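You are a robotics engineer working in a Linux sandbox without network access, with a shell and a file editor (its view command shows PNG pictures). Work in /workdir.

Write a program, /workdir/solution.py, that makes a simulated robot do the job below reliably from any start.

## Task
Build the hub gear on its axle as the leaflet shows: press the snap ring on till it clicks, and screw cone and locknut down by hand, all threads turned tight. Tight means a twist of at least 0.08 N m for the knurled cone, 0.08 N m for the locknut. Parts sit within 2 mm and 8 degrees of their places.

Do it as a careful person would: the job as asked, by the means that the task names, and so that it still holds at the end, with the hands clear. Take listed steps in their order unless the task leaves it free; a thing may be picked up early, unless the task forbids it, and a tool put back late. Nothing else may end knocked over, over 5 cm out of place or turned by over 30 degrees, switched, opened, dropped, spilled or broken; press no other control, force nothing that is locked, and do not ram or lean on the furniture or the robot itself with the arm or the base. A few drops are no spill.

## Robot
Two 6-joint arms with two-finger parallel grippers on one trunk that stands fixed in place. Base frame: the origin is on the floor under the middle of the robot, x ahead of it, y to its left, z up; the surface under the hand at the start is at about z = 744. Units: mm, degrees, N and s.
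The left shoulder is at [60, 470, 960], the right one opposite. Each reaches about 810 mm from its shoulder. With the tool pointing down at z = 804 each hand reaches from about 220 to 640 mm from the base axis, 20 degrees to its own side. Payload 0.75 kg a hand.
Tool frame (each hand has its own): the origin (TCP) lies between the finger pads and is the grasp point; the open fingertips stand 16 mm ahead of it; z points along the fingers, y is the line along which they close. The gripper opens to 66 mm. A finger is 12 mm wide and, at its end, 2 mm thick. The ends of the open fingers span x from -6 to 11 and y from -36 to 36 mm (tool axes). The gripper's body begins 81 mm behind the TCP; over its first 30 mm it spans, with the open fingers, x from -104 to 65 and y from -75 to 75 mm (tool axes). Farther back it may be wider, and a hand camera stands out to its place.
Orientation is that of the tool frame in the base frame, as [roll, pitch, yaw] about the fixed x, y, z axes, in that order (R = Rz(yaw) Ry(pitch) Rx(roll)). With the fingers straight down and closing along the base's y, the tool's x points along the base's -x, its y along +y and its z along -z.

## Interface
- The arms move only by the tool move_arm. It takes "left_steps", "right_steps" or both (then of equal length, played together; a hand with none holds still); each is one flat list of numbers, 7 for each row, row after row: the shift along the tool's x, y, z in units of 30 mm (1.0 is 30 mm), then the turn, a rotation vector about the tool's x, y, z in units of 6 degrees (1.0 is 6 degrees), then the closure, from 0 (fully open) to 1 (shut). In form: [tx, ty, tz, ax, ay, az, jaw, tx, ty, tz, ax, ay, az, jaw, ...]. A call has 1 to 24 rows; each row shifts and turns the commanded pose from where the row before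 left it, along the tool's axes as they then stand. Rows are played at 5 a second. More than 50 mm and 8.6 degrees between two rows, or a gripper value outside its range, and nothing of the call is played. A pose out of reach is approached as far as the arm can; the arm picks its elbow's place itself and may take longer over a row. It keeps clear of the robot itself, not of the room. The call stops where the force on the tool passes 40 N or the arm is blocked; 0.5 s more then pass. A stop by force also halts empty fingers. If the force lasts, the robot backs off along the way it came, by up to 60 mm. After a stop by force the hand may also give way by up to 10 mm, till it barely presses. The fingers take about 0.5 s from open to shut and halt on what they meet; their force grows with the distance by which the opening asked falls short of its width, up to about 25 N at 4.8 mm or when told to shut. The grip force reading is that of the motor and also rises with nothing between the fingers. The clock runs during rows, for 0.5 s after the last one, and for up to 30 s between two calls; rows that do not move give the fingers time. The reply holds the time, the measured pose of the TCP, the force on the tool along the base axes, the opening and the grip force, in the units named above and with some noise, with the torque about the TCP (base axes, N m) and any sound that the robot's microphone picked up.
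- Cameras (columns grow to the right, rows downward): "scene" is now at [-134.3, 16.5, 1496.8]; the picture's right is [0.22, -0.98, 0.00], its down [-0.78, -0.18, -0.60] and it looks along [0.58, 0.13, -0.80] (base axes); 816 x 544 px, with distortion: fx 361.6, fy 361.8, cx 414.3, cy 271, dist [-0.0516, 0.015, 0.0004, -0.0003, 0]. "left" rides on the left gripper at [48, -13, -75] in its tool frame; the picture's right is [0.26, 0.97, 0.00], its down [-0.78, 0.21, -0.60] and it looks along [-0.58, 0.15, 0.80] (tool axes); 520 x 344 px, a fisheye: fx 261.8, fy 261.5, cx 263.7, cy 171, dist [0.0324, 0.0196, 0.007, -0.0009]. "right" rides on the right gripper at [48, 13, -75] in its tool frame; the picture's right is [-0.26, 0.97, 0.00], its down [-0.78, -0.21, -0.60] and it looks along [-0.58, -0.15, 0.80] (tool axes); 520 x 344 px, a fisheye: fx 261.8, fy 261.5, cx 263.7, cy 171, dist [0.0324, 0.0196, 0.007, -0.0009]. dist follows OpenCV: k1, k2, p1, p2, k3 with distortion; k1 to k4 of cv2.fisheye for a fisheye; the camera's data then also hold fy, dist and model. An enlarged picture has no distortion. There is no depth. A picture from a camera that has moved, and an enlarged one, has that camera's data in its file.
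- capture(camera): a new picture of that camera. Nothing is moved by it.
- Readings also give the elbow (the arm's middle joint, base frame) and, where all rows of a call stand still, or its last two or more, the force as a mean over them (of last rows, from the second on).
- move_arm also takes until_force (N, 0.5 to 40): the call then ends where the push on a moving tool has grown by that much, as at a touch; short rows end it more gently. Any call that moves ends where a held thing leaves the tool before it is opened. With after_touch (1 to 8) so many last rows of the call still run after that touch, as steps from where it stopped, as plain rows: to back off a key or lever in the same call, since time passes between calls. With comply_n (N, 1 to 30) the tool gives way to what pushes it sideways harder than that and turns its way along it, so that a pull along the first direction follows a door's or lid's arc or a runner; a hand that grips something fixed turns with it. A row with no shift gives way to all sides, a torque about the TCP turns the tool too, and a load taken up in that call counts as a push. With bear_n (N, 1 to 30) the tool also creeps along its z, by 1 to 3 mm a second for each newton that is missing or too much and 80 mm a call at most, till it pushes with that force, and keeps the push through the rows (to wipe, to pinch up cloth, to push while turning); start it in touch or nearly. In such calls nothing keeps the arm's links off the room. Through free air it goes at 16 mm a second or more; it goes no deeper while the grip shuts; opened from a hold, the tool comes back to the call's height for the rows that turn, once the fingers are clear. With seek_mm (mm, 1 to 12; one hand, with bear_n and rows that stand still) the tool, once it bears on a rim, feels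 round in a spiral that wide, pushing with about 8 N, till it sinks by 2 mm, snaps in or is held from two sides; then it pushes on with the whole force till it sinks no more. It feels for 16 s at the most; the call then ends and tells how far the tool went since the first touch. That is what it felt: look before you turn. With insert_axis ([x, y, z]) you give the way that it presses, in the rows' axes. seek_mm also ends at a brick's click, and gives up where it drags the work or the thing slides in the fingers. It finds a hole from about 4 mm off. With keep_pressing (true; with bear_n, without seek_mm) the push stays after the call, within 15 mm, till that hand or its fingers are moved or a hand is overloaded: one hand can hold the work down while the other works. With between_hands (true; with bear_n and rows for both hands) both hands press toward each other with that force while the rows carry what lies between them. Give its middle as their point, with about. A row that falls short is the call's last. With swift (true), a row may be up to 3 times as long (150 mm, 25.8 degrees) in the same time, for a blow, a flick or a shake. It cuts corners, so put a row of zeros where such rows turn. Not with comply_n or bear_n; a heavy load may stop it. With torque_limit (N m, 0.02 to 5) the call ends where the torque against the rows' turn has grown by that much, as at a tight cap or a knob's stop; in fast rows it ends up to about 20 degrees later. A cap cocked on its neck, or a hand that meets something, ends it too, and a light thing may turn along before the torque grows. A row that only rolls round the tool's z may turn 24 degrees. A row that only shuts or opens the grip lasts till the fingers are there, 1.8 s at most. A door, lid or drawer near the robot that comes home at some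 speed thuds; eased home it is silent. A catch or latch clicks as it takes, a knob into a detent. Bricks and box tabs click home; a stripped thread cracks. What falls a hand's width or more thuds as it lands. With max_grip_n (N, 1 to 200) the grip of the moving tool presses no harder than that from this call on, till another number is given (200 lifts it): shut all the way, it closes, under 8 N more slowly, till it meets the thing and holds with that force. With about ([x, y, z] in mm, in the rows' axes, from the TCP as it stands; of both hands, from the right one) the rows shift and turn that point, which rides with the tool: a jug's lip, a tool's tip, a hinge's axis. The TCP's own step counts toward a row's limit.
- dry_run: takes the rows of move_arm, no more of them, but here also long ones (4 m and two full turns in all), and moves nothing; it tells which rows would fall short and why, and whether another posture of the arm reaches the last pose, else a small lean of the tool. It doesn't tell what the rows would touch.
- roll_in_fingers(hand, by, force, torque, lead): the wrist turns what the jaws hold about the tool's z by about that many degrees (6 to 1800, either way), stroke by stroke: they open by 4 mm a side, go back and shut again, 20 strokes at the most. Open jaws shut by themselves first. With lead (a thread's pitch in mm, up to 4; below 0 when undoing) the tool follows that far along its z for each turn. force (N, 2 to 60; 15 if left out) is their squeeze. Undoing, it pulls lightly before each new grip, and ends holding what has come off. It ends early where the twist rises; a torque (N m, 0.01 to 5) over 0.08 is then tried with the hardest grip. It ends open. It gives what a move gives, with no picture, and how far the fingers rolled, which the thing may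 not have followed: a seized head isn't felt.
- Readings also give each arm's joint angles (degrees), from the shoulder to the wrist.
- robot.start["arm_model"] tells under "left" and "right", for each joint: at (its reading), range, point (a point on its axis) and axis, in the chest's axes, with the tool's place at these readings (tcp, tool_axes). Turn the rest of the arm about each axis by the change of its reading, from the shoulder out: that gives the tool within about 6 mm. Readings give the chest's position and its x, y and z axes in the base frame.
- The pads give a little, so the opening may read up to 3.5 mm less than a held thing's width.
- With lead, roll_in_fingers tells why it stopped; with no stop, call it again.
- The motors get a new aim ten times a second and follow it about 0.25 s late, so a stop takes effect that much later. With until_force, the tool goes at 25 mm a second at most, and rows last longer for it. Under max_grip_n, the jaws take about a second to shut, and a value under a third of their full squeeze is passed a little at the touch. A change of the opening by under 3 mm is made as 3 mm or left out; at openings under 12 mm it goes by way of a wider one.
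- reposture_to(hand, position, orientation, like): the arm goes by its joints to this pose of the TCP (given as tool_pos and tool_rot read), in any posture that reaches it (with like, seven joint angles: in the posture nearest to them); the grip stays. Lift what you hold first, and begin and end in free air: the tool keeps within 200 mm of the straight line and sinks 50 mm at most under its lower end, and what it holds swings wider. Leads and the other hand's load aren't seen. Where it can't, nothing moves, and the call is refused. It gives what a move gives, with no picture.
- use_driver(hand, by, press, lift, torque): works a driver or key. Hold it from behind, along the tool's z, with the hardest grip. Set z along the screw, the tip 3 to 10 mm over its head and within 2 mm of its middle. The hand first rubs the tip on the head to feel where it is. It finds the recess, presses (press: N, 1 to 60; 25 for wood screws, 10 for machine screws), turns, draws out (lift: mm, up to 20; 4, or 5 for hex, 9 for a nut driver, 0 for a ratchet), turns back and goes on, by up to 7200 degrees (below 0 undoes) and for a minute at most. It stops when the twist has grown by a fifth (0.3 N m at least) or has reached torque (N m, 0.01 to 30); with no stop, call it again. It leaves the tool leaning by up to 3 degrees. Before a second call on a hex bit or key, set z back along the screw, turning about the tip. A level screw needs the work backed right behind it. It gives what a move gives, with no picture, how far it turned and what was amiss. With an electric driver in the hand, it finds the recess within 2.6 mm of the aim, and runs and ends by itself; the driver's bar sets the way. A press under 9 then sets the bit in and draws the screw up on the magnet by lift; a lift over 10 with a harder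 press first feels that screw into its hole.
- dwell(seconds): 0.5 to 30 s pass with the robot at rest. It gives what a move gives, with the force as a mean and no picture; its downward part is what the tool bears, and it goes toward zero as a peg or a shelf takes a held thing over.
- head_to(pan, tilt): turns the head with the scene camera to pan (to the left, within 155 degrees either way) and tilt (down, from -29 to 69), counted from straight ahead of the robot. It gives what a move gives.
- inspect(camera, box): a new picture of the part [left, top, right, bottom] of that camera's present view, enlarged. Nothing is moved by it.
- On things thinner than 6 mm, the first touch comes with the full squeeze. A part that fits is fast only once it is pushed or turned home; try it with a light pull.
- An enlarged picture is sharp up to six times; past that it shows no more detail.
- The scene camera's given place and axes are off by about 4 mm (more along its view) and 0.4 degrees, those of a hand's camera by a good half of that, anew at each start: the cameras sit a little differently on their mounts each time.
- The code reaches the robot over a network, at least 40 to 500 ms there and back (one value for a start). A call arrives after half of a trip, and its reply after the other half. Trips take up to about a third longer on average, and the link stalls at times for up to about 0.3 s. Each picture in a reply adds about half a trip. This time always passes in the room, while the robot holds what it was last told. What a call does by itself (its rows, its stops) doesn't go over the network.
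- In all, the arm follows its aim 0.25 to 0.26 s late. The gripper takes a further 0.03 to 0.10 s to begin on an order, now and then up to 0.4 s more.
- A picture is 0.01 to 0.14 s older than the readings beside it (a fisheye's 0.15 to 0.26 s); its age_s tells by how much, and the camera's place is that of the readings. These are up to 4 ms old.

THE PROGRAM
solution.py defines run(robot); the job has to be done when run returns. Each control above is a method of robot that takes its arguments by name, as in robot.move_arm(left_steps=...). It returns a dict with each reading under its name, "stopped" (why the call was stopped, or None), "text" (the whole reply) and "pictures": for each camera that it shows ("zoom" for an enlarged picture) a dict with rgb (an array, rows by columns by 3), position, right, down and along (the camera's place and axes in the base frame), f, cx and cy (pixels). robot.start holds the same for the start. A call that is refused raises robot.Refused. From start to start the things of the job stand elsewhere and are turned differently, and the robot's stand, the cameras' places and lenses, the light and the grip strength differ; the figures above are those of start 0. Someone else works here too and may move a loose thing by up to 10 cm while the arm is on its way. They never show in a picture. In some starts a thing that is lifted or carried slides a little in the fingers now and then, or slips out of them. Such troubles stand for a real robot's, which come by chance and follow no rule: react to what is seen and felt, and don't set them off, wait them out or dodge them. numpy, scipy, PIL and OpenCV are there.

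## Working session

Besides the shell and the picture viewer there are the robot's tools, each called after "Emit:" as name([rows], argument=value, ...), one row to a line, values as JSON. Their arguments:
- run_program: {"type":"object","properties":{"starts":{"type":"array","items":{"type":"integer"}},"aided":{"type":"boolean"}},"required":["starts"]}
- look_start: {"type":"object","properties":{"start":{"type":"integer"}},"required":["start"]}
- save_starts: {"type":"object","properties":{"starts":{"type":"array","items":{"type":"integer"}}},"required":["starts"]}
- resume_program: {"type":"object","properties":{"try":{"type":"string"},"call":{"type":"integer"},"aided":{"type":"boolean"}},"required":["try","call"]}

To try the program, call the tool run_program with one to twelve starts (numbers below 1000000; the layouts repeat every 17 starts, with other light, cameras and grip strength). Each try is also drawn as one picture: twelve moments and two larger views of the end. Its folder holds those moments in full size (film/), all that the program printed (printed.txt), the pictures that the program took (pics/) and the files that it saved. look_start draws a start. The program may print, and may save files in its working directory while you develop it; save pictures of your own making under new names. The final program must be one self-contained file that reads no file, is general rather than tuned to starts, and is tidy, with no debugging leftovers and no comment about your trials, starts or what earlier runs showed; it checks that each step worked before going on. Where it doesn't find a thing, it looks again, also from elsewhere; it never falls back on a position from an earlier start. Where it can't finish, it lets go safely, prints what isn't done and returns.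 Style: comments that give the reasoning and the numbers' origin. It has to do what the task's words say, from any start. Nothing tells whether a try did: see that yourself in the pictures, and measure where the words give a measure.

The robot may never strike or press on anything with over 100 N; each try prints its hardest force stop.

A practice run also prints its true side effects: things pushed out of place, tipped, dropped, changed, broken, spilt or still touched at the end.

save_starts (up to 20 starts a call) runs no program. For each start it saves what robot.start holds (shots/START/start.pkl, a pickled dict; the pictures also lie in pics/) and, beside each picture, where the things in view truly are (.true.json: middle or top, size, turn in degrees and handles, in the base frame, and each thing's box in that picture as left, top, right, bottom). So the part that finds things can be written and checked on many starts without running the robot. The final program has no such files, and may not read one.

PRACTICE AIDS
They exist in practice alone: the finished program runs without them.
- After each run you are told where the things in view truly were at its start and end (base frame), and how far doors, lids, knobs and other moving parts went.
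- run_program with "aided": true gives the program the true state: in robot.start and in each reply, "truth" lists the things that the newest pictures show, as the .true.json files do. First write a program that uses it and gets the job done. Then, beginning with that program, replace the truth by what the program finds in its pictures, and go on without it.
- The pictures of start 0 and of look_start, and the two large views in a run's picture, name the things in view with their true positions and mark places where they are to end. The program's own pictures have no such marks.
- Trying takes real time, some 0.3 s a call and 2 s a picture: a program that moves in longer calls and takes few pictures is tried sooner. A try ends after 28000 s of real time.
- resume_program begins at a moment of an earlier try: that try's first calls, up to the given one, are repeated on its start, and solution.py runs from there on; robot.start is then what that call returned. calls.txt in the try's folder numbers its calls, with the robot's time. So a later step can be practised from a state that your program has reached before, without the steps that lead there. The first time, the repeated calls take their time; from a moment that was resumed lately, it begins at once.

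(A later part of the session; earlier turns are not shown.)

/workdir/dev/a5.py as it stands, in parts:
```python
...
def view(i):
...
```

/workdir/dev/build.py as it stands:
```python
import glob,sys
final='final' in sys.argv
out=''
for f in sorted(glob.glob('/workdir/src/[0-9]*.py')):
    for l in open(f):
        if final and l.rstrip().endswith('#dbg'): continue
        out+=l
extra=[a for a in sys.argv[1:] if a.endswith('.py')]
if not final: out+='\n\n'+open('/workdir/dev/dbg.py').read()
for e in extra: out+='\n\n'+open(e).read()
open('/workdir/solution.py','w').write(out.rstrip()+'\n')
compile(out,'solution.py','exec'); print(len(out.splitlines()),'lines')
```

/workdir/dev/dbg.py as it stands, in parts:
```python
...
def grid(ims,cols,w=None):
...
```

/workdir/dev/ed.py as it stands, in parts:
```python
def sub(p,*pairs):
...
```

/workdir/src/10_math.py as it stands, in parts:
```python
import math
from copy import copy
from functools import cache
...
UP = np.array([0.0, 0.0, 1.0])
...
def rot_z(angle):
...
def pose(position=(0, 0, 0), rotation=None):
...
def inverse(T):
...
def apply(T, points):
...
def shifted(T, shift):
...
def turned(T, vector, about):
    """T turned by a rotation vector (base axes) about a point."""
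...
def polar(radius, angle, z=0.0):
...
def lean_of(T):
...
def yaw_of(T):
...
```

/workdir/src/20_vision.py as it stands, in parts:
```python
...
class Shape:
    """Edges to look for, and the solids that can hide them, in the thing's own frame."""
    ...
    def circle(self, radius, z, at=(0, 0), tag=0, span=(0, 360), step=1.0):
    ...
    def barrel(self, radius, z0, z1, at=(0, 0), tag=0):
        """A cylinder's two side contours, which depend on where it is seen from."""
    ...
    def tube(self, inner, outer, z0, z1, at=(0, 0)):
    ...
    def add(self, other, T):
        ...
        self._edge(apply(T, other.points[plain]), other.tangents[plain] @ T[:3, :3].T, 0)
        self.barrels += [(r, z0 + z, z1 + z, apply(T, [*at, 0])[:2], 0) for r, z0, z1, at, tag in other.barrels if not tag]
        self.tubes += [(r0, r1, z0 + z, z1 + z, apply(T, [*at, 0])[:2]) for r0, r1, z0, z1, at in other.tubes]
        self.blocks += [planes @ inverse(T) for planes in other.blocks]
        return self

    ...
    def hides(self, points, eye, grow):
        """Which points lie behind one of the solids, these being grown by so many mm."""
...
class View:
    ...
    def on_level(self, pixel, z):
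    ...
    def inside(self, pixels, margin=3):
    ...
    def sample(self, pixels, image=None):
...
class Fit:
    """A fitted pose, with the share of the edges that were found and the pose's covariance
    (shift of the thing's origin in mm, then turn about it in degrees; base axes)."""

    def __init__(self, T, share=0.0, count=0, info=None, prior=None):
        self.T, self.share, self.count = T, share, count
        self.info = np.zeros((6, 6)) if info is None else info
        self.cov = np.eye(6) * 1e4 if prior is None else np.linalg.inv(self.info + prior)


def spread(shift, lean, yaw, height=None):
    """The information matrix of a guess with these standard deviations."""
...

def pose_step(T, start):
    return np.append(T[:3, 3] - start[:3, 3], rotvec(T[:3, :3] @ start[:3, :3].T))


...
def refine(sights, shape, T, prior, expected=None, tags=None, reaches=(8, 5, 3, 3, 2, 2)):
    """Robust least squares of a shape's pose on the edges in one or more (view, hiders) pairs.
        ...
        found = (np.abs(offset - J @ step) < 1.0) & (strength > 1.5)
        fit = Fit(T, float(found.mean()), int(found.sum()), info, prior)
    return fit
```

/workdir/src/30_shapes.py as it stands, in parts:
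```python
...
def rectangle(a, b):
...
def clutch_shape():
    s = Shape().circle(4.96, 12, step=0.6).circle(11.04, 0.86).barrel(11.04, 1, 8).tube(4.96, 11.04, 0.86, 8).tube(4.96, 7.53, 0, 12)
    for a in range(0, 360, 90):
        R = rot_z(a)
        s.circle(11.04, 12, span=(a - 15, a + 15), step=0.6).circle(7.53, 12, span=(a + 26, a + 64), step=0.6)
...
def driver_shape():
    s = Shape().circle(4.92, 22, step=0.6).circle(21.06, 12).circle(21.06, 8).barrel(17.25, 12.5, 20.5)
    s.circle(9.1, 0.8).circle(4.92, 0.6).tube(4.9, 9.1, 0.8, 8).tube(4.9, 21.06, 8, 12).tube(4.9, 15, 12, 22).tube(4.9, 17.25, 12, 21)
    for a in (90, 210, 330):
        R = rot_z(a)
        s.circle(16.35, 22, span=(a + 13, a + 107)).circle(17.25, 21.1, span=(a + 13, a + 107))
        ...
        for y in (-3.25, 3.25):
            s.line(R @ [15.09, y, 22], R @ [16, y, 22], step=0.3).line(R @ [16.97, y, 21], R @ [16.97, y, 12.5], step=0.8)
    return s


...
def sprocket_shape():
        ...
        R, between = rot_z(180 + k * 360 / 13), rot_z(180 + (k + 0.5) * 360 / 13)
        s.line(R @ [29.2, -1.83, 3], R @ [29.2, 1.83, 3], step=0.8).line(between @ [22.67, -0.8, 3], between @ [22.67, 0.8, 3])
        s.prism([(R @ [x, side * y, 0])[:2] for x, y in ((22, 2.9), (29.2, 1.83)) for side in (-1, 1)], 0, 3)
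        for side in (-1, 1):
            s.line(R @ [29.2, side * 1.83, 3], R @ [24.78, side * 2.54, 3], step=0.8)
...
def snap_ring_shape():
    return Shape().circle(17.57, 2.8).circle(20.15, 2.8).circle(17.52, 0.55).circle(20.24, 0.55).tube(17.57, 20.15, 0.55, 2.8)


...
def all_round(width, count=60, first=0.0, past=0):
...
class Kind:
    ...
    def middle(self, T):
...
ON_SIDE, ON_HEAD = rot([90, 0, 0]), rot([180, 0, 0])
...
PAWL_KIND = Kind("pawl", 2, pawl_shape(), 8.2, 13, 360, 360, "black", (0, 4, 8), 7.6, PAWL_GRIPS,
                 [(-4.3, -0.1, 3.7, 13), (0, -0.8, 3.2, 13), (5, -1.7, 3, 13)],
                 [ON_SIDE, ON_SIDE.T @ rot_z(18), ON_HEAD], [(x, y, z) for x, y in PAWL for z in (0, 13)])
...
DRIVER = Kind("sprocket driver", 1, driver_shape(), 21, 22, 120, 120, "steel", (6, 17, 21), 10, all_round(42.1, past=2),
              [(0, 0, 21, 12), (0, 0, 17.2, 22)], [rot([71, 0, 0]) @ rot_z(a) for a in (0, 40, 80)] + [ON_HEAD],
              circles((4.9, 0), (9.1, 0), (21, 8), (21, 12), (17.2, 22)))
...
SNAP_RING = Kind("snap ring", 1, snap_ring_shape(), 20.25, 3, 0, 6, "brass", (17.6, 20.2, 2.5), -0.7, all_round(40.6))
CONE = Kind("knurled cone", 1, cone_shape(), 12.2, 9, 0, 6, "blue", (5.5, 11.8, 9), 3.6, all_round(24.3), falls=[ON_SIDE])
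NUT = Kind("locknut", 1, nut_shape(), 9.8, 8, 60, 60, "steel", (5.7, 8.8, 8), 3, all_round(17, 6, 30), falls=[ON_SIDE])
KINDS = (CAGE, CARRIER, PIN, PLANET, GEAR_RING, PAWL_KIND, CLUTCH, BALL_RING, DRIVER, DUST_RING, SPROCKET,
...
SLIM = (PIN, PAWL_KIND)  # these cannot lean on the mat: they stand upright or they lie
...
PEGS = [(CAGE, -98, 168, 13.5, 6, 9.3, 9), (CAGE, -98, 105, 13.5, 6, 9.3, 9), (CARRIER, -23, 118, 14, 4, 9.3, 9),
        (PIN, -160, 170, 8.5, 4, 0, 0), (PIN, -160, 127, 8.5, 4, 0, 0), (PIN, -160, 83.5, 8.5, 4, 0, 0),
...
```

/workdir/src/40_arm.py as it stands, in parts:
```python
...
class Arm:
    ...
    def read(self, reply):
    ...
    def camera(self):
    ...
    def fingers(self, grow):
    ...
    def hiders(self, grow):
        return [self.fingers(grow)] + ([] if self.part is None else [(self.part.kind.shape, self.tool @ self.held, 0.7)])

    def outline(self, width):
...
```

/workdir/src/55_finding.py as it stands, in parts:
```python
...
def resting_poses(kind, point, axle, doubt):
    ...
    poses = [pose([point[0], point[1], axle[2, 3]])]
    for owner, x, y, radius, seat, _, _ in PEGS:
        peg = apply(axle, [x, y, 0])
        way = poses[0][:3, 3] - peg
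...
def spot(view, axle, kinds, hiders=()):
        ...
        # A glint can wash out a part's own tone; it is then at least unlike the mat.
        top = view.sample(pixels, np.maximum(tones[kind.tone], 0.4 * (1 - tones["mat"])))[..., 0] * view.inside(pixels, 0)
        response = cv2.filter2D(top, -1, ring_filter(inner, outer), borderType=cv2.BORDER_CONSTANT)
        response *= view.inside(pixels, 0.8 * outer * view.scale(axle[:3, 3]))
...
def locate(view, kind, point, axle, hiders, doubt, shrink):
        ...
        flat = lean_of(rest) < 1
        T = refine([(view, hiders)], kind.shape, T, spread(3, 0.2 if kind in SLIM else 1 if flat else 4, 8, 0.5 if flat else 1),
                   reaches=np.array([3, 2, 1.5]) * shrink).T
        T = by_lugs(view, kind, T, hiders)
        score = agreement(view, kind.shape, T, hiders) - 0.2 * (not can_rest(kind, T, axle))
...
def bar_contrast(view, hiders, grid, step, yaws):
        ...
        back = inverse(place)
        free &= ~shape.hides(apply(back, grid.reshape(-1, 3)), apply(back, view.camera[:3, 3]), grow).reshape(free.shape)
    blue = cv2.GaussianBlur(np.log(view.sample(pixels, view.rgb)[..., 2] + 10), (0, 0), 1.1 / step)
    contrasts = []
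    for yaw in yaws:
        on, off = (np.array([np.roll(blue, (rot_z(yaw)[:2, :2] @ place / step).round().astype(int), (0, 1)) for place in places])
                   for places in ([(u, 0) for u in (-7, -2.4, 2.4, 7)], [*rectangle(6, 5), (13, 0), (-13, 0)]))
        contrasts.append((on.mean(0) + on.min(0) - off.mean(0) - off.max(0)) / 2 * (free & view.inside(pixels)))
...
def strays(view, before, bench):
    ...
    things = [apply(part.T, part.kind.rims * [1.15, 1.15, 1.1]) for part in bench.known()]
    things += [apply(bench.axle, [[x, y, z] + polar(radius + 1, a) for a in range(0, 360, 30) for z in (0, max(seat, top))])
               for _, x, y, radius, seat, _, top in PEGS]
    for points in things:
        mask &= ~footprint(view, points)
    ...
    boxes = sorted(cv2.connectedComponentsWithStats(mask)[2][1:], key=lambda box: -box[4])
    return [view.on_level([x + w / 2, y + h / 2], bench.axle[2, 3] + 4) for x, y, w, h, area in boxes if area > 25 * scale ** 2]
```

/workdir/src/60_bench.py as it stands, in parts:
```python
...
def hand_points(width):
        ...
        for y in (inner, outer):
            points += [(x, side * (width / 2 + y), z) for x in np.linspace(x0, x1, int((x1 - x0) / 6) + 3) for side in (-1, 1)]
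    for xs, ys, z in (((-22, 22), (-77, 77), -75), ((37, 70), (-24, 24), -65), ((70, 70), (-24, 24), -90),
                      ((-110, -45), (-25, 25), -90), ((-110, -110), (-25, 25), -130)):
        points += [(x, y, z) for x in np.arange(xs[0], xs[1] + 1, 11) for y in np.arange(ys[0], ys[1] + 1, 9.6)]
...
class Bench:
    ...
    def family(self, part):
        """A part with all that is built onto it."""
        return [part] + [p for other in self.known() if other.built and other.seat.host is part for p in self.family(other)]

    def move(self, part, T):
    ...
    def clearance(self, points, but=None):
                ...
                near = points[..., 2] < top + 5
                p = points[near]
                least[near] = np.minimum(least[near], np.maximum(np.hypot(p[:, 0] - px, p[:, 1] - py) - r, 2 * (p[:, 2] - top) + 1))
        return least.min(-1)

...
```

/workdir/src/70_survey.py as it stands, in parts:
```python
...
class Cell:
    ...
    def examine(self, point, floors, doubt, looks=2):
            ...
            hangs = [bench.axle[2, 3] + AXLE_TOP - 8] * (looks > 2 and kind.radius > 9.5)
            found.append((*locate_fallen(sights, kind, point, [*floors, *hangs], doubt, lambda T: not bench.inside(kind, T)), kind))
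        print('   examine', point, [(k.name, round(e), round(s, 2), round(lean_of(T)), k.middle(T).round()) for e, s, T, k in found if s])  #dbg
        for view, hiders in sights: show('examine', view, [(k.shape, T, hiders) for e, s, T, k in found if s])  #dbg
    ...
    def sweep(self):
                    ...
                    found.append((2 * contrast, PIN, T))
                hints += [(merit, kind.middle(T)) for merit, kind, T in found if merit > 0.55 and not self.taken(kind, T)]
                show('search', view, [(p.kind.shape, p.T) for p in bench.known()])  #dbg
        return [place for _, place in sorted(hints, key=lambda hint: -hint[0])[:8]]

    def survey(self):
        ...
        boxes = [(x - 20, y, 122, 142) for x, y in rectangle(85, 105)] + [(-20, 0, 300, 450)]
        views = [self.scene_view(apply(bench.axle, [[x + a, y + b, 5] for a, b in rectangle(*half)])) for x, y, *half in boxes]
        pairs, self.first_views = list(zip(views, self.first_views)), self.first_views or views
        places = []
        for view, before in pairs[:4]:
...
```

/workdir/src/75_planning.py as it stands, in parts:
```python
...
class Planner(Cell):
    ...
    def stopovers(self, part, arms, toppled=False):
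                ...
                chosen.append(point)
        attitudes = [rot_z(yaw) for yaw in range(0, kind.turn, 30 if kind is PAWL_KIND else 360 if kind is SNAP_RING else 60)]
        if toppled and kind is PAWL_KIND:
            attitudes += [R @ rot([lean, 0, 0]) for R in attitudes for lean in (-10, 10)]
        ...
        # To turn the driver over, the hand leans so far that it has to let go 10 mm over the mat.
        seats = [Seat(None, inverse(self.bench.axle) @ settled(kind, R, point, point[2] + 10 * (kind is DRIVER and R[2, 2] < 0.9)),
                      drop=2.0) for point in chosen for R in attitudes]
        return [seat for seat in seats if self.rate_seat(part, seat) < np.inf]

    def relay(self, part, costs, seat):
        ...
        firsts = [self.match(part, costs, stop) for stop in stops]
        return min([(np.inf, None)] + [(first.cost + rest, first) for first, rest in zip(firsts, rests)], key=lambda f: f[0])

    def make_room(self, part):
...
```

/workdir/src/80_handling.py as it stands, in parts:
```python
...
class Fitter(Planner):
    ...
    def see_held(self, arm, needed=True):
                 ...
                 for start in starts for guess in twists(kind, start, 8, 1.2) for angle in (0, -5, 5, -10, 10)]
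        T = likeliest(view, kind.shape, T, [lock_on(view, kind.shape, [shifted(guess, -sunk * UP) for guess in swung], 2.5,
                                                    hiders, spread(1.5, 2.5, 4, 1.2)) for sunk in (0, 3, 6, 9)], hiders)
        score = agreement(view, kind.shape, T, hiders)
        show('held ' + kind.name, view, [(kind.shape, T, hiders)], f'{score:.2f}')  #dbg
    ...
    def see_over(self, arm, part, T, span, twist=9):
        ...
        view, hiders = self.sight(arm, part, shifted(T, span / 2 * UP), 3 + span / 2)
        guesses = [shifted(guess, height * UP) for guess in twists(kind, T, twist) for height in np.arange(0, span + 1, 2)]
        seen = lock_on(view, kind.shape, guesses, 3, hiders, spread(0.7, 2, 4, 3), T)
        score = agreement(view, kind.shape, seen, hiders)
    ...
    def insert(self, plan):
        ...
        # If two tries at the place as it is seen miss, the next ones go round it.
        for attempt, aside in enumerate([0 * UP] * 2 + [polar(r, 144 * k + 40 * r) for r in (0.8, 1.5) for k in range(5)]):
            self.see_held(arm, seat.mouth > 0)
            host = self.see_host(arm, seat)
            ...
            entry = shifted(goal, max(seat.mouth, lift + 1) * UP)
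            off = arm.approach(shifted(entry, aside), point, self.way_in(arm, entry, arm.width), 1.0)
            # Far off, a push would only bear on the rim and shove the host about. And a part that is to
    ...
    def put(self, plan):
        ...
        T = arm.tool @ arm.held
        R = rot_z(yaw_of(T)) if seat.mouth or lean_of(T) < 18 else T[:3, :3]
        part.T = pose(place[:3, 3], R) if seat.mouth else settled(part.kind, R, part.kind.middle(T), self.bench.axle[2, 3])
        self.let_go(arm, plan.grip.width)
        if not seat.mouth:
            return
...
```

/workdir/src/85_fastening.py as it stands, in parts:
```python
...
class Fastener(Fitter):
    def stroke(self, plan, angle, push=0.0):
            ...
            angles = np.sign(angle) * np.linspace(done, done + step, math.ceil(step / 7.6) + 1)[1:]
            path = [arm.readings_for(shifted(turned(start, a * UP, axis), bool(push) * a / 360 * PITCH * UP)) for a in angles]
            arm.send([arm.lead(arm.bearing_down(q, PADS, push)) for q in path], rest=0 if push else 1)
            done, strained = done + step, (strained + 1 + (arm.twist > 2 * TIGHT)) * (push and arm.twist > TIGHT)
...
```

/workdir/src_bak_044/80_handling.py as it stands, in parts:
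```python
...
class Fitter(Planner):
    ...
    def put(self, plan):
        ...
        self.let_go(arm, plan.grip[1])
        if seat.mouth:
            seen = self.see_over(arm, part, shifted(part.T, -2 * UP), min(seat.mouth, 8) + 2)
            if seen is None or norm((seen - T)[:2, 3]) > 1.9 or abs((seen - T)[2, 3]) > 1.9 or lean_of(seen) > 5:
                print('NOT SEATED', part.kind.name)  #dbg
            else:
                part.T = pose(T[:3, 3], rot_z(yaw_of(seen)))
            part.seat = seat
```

```bash
cd /workdir; cat > /tmp/e.py <<'EOF'
exec(open('/workdir/dev/ed.py').read())
sub('10_math.py',
 ('import math\n','''"""Builds the hub gear on its axle, in the leaflet's order.

The arms are soft and lie degrees from where they are read, while the parts fit with a few tenths
of a mm. So the program first calibrates both arms on the axle stand. It then measures every part
in the fingers and every seat with the camera of the hand that does the job, and looks at each
part again after letting go. After any trouble it frees its hands, searches the bench and goes on.
"""

import math
'''))
sub('20_vision.py',
 ('''        self.barrels += [(r, z0 + z, z1 + z, apply(T, [*at, 0])[:2], 0) for r, z0, z1, at, tag in other.barrels if not tag]
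''','''        self.barrels += [(r, z0 + z, z1 + z, apply(T, [*at, 0])[:2], 0)
                         for r, z0, z1, at, tag in other.barrels if not tag]
'''),
 ('''    """A fitted pose, with the share of the edges that were found and the pose's covariance
    (shift of the thing's origin in mm, then turn about it in degrees; base axes)."""

    def __init__(self, T, share=0.0, count=0, info=None, prior=None):
        self.T, self.share, self.count = T, share, count
        self.info = np.zeros((6, 6)) if info is None else info
        self.cov = np.eye(6) * 1e4 if prior is None else np.linalg.inv(self.info + prior)
''','''    """A fitted pose, with the share and the number of the edge points that were found."""

    def __init__(self, T, share=0.0, count=0):
        self.T, self.share, self.count = T, share, count
'''),
 ('int(found.sum()), info, prior)','int(found.sum()))'),
 ('''def pose_step(T, start):
''','''def pose_step(T, start):
    """From one pose to another: the shift of its origin, then the turn about that (base axes)."""
'''))
sub('30_shapes.py',
 ('''    s = Shape().circle(4.96, 12, step=0.6).circle(11.04, 0.86).barrel(11.04, 1, 8).tube(4.96, 11.04, 0.86, 8).tube(4.96, 7.53, 0, 12)
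''','''    s = Shape().circle(4.96, 12, step=0.6).circle(11.04, 0.86).barrel(11.04, 1, 8)
    s.tube(4.96, 11.04, 0.86, 8).tube(4.96, 7.53, 0, 12)
'''),
 ('''    s.circle(9.1, 0.8).circle(4.92, 0.6).tube(4.9, 9.1, 0.8, 8).tube(4.9, 21.06, 8, 12).tube(4.9, 15, 12, 22).tube(4.9, 17.25, 12, 21)
''','''    s.circle(9.1, 0.8).circle(4.92, 0.6)
    s.tube(4.9, 9.1, 0.8, 8).tube(4.9, 21.06, 8, 12).tube(4.9, 15, 12, 22).tube(4.9, 17.25, 12, 21)
'''),
 ('''            s.line(R @ [15.09, y, 22], R @ [16, y, 22], step=0.3).line(R @ [16.97, y, 21], R @ [16.97, y, 12.5], step=0.8)
''','''            s.line(R @ [15.09, y, 22], R @ [16, y, 22], step=0.3)
            s.line(R @ [16.97, y, 21], R @ [16.97, y, 12.5], step=0.8)
'''),
 ('''        s.line(R @ [29.2, -1.83, 3], R @ [29.2, 1.83, 3], step=0.8).line(between @ [22.67, -0.8, 3], between @ [22.67, 0.8, 3])
''','''        s.line(R @ [29.2, -1.83, 3], R @ [29.2, 1.83, 3], step=0.8)
        s.line(between @ [22.67, -0.8, 3], between @ [22.67, 0.8, 3])
'''),
 ('''    return Shape().circle(17.57, 2.8).circle(20.15, 2.8).circle(17.52, 0.55).circle(20.24, 0.55).tube(17.57, 20.15, 0.55, 2.8)
''','''    s = Shape().circle(17.57, 2.8).circle(20.15, 2.8).circle(17.52, 0.55).circle(20.24, 0.55)
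    return s.tube(17.57, 20.15, 0.55, 2.8)
'''),
 ('''3.6, all_round(24.3), falls=[ON_SIDE])''','''3.6, all_round(24.3),
            falls=[ON_SIDE])'''))
sub('40_arm.py',
 ('''        return [self.fingers(grow)] + ([] if self.part is None else [(self.part.kind.shape, self.tool @ self.held, 0.7)])
''','''        load = [] if self.part is None else [(self.part.kind.shape, self.tool @ self.held, 0.7)]
        return [self.fingers(grow)] + load
'''))
sub('55_finding.py',
 ('''        top = view.sample(pixels, np.maximum(tones[kind.tone], 0.4 * (1 - tones["mat"])))[..., 0] * view.inside(pixels, 0)
''','''        likeness = np.maximum(tones[kind.tone], 0.4 * (1 - tones["mat"]))
        top = view.sample(pixels, likeness)[..., 0] * view.inside(pixels, 0)
'''),
 ('''        T = refine([(view, hiders)], kind.shape, T, spread(3, 0.2 if kind in SLIM else 1 if flat else 4, 8, 0.5 if flat else 1),
                   reaches=np.array([3, 2, 1.5]) * shrink).T
''','''        prior = spread(3, 0.2 if kind in SLIM else 1 if flat else 4, 8, 0.5 if flat else 1)
        T = refine([(view, hiders)], kind.shape, T, prior, reaches=np.array([3, 2, 1.5]) * shrink).T
'''),
 ('''        free &= ~shape.hides(apply(back, grid.reshape(-1, 3)), apply(back, view.camera[:3, 3]), grow).reshape(free.shape)
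''','''        hidden = shape.hides(apply(back, grid.reshape(-1, 3)), apply(back, view.camera[:3, 3]), grow)
        free &= ~hidden.reshape(free.shape)
'''),
 ('''        on, off = (np.array([np.roll(blue, (rot_z(yaw)[:2, :2] @ place / step).round().astype(int), (0, 1)) for place in places])
''','''        R = rot_z(yaw)[:2, :2]
        on, off = (np.array([np.roll(blue, (R @ place / step).round().astype(int), (0, 1)) for place in places])
'''),
 ('''    things += [apply(bench.axle, [[x, y, z] + polar(radius + 1, a) for a in range(0, 360, 30) for z in (0, max(seat, top))])
''','''    things += [apply(bench.axle, [[x, y, z] + polar(radius + 1, a)
                                  for a in range(0, 360, 30) for z in (0, max(seat, top))])
'''),
 ('''    return [view.on_level([x + w / 2, y + h / 2], bench.axle[2, 3] + 4) for x, y, w, h, area in boxes if area > 25 * scale ** 2]
''','''    return [view.on_level([x + w / 2, y + h / 2], bench.axle[2, 3] + 4)
            for x, y, w, h, area in boxes if area > 25 * scale ** 2]
'''),
 ('''    for owner, x, y, radius, seat, _, _ in PEGS:
        way = T[:3, 3]''','''    for owner, x, y, radius, *_ in PEGS:
        way = T[:3, 3]'''))
sub('60_bench.py',
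 ('''            points += [(x, side * (width / 2 + y), z) for x in np.linspace(x0, x1, int((x1 - x0) / 6) + 3) for side in (-1, 1)]
''','''            points += [(x, side * (width / 2 + y), z)
                       for x in np.linspace(x0, x1, int((x1 - x0) / 6) + 3) for side in (-1, 1)]
'''),
 ('''        return [part] + [p for other in self.known() if other.built and other.seat.host is part for p in self.family(other)]
''','''        borne = [other for other in self.known() if other.built and other.seat.host is part]
        return [part] + [p for other in borne for p in self.family(other)]
'''),
 ('''                p = points[near]
                least[near] = np.minimum(least[near], np.maximum(np.hypot(p[:, 0] - px, p[:, 1] - py) - r, 2 * (p[:, 2] - top) + 1))
''','''                x, y, z = points[near].T
                least[near] = np.minimum(least[near], np.maximum(np.hypot(x - px, y - py) - r, 2 * (z - top) + 1))
'''))
sub('70_survey.py',
 ('''            found.append((*locate_fallen(sights, kind, point, [*floors, *hangs], doubt, lambda T: not bench.inside(kind, T)), kind))
''','''            best = locate_fallen(sights, kind, point, [*floors, *hangs], doubt, lambda T: not bench.inside(kind, T))
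            found.append((*best, kind))
'''),
 ('''                hints += [(merit, kind.middle(T)) for merit, kind, T in found if merit > 0.55 and not self.taken(kind, T)]
''','''                hints += [(merit, kind.middle(T)) for merit, kind, T in found
                          if merit > 0.55 and not self.taken(kind, T)]
'''),
 ('''        views = [self.scene_view(apply(bench.axle, [[x + a, y + b, 5] for a, b in rectangle(*half)])) for x, y, *half in boxes]
''','''        views = [self.scene_view(apply(bench.axle, [[x + a, y + b, 5] for a, b in rectangle(*half)]))
                 for x, y, *half in boxes]
'''))
sub('75_planning.py',
 ('''        attitudes = [rot_z(yaw) for yaw in range(0, kind.turn, 30 if kind is PAWL_KIND else 360 if kind is SNAP_RING else 60)]
''','''        attitudes = [rot_z(yaw) for yaw in range(0, kind.turn, 30 if kind is PAWL_KIND else 60)]
'''),
 ('''        seats = [Seat(None, inverse(self.bench.axle) @ settled(kind, R, point, point[2] + 10 * (kind is DRIVER and R[2, 2] < 0.9)),
                      drop=2.0) for point in chosen for R in attitudes]
''','''        places = [settled(kind, R, point, point[2] + 10 * (kind is DRIVER and R[2, 2] < 0.9))
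                  for point in chosen for R in attitudes]
        seats = [Seat(None, inverse(self.bench.axle) @ place, drop=2.0) for place in places]
'''),
 ('''        return min([(np.inf, None)] + [(first.cost + rest, first) for first, rest in zip(firsts, rests)], key=lambda f: f[0])
''','''        ways = [(first.cost + rest, first) for first, rest in zip(firsts, rests)]
        return min([(np.inf, None)] + ways, key=lambda way: way[0])
'''))
sub('80_handling.py',
 ('''        T = likeliest(view, kind.shape, T, [lock_on(view, kind.shape, [shifted(guess, -sunk * UP) for guess in swung], 2.5,
                                                    hiders, spread(1.5, 2.5, 4, 1.2)) for sunk in (0, 3, 6, 9)], hiders)
''','''        rivals = [lock_on(view, kind.shape, [shifted(guess, -sunk * UP) for guess in swung], 2.5, hiders,
                          spread(1.5, 2.5, 4, 1.2)) for sunk in (0, 3, 6, 9)]
        T = likeliest(view, kind.shape, T, rivals, hiders)
'''),
 ('''        guesses = [shifted(guess, height * UP) for guess in twists(kind, T, twist) for height in np.arange(0, span + 1, 2)]
''','''        guesses = [shifted(guess, z * UP) for guess in twists(kind, T, twist) for z in np.arange(0, span + 1, 2)]
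'''),
 ('''        for attempt, aside in enumerate([0 * UP] * 2 + [polar(r, 144 * k + 40 * r) for r in (0.8, 1.5) for k in range(5)]):
''','''        offsets = [0 * UP] * 2 + [polar(r, 144 * k + 40 * r) for r in (0.8, 1.5) for k in range(5)]
        for attempt, offset in enumerate(offsets):
'''),
 ('shifted(entry, aside)','shifted(entry, offset)'),
 ('''        R = rot_z(yaw_of(T)) if seat.mouth or lean_of(T) < 18 else T[:3, :3]
        part.T = pose(place[:3, 3], R) if seat.mouth else settled(part.kind, R, part.kind.middle(T), self.bench.axle[2, 3])
        self.let_go(arm, plan.grip.width)
''','''        if seat.mouth:
            part.T = pose(place[:3, 3], rot_z(yaw_of(T)))
        else:
            R = rot_z(yaw_of(T)) if lean_of(T) < 18 else T[:3, :3]
            part.T = settled(part.kind, R, part.kind.middle(T), self.bench.axle[2, 3])
        self.let_go(arm, plan.grip.width)
'''))
sub('85_fastening.py',
 ('''            path = [arm.readings_for(shifted(turned(start, a * UP, axis), bool(push) * a / 360 * PITCH * UP)) for a in angles]
''','''            feed = bool(push) * PITCH / 360 * UP
            path = [arm.readings_for(shifted(turned(start, a * UP, axis), a * feed)) for a in angles]
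'''))
EOF
python3 /tmp/e.py; python3 dev/build.py final; awk 'length>120' solution.py | wc -l; grep -n "SNAP_RING = " solution.py; sed -n '/def approach/,/def look/p' solution.py
```

```text
2435 lines
0
643:SNAP_RING = Kind("snap ring", 1, snap_ring_shape(), 20.25, 3, 0, 6, "brass", (17.6, 20.2, 2.5), -0.7, all_round(40.6))
    def approach(self, goal, point, line, beyond=0.0):
        """Bring a point of the tool down a line to where it is in the goal pose, to about 0.3 mm.
        Each new orientation lands the hand up to a mm off, so the last steps are plain shifts, long
        enough to keep the joints sliding. About 0.7 of a miss carries over to the next step. Returns
        how far to the side the point ends."""
        target, across = apply(goal, point), polar(1, self.readings_for(goal)[0] + 90)
        ahead = -np.sign(line @ across) * across
        for redo in range(3):
            top = shifted(goal, RUN_UP * line)
            if norm(apply(self.wanted, point) - apply(top, point)) > 1:
                self.go(self.line(top, step=10.0), rest=0)
            self.go([self.readings_for(shifted(goal, 18 * line))])
            mended = np.zeros(3)
            for height, lower in ((18, 12), (12, 6), (6, -beyond)):
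                miss = apply(self.tool, point) - target - height * line
                if height == 6 and norm(miss[:2]) > 1.2 and redo < 2:
                    break
                step = np.clip(0.75 * miss - 0.1 * mended * [1, 1, 0], -4, 4)
                mended += step
                self.shift((max(lower, 0) - height) * line + min(lower, 0) * UP - step + self.sticking / 3 * ahead)
            else:
                miss = apply(self.tool, point) - target
                self.sticking = np.clip(self.sticking - 0.2 * np.clip(miss @ ahead, -1, 1), 0, 2.5)
                return norm(miss[:2])

    def look(self, points, margin):
```

```bash
cd /workdir; cp solution.py final_058.py; cp -r src src_bak_058; python3 dev/build.py
```

```text
2575 lines
```

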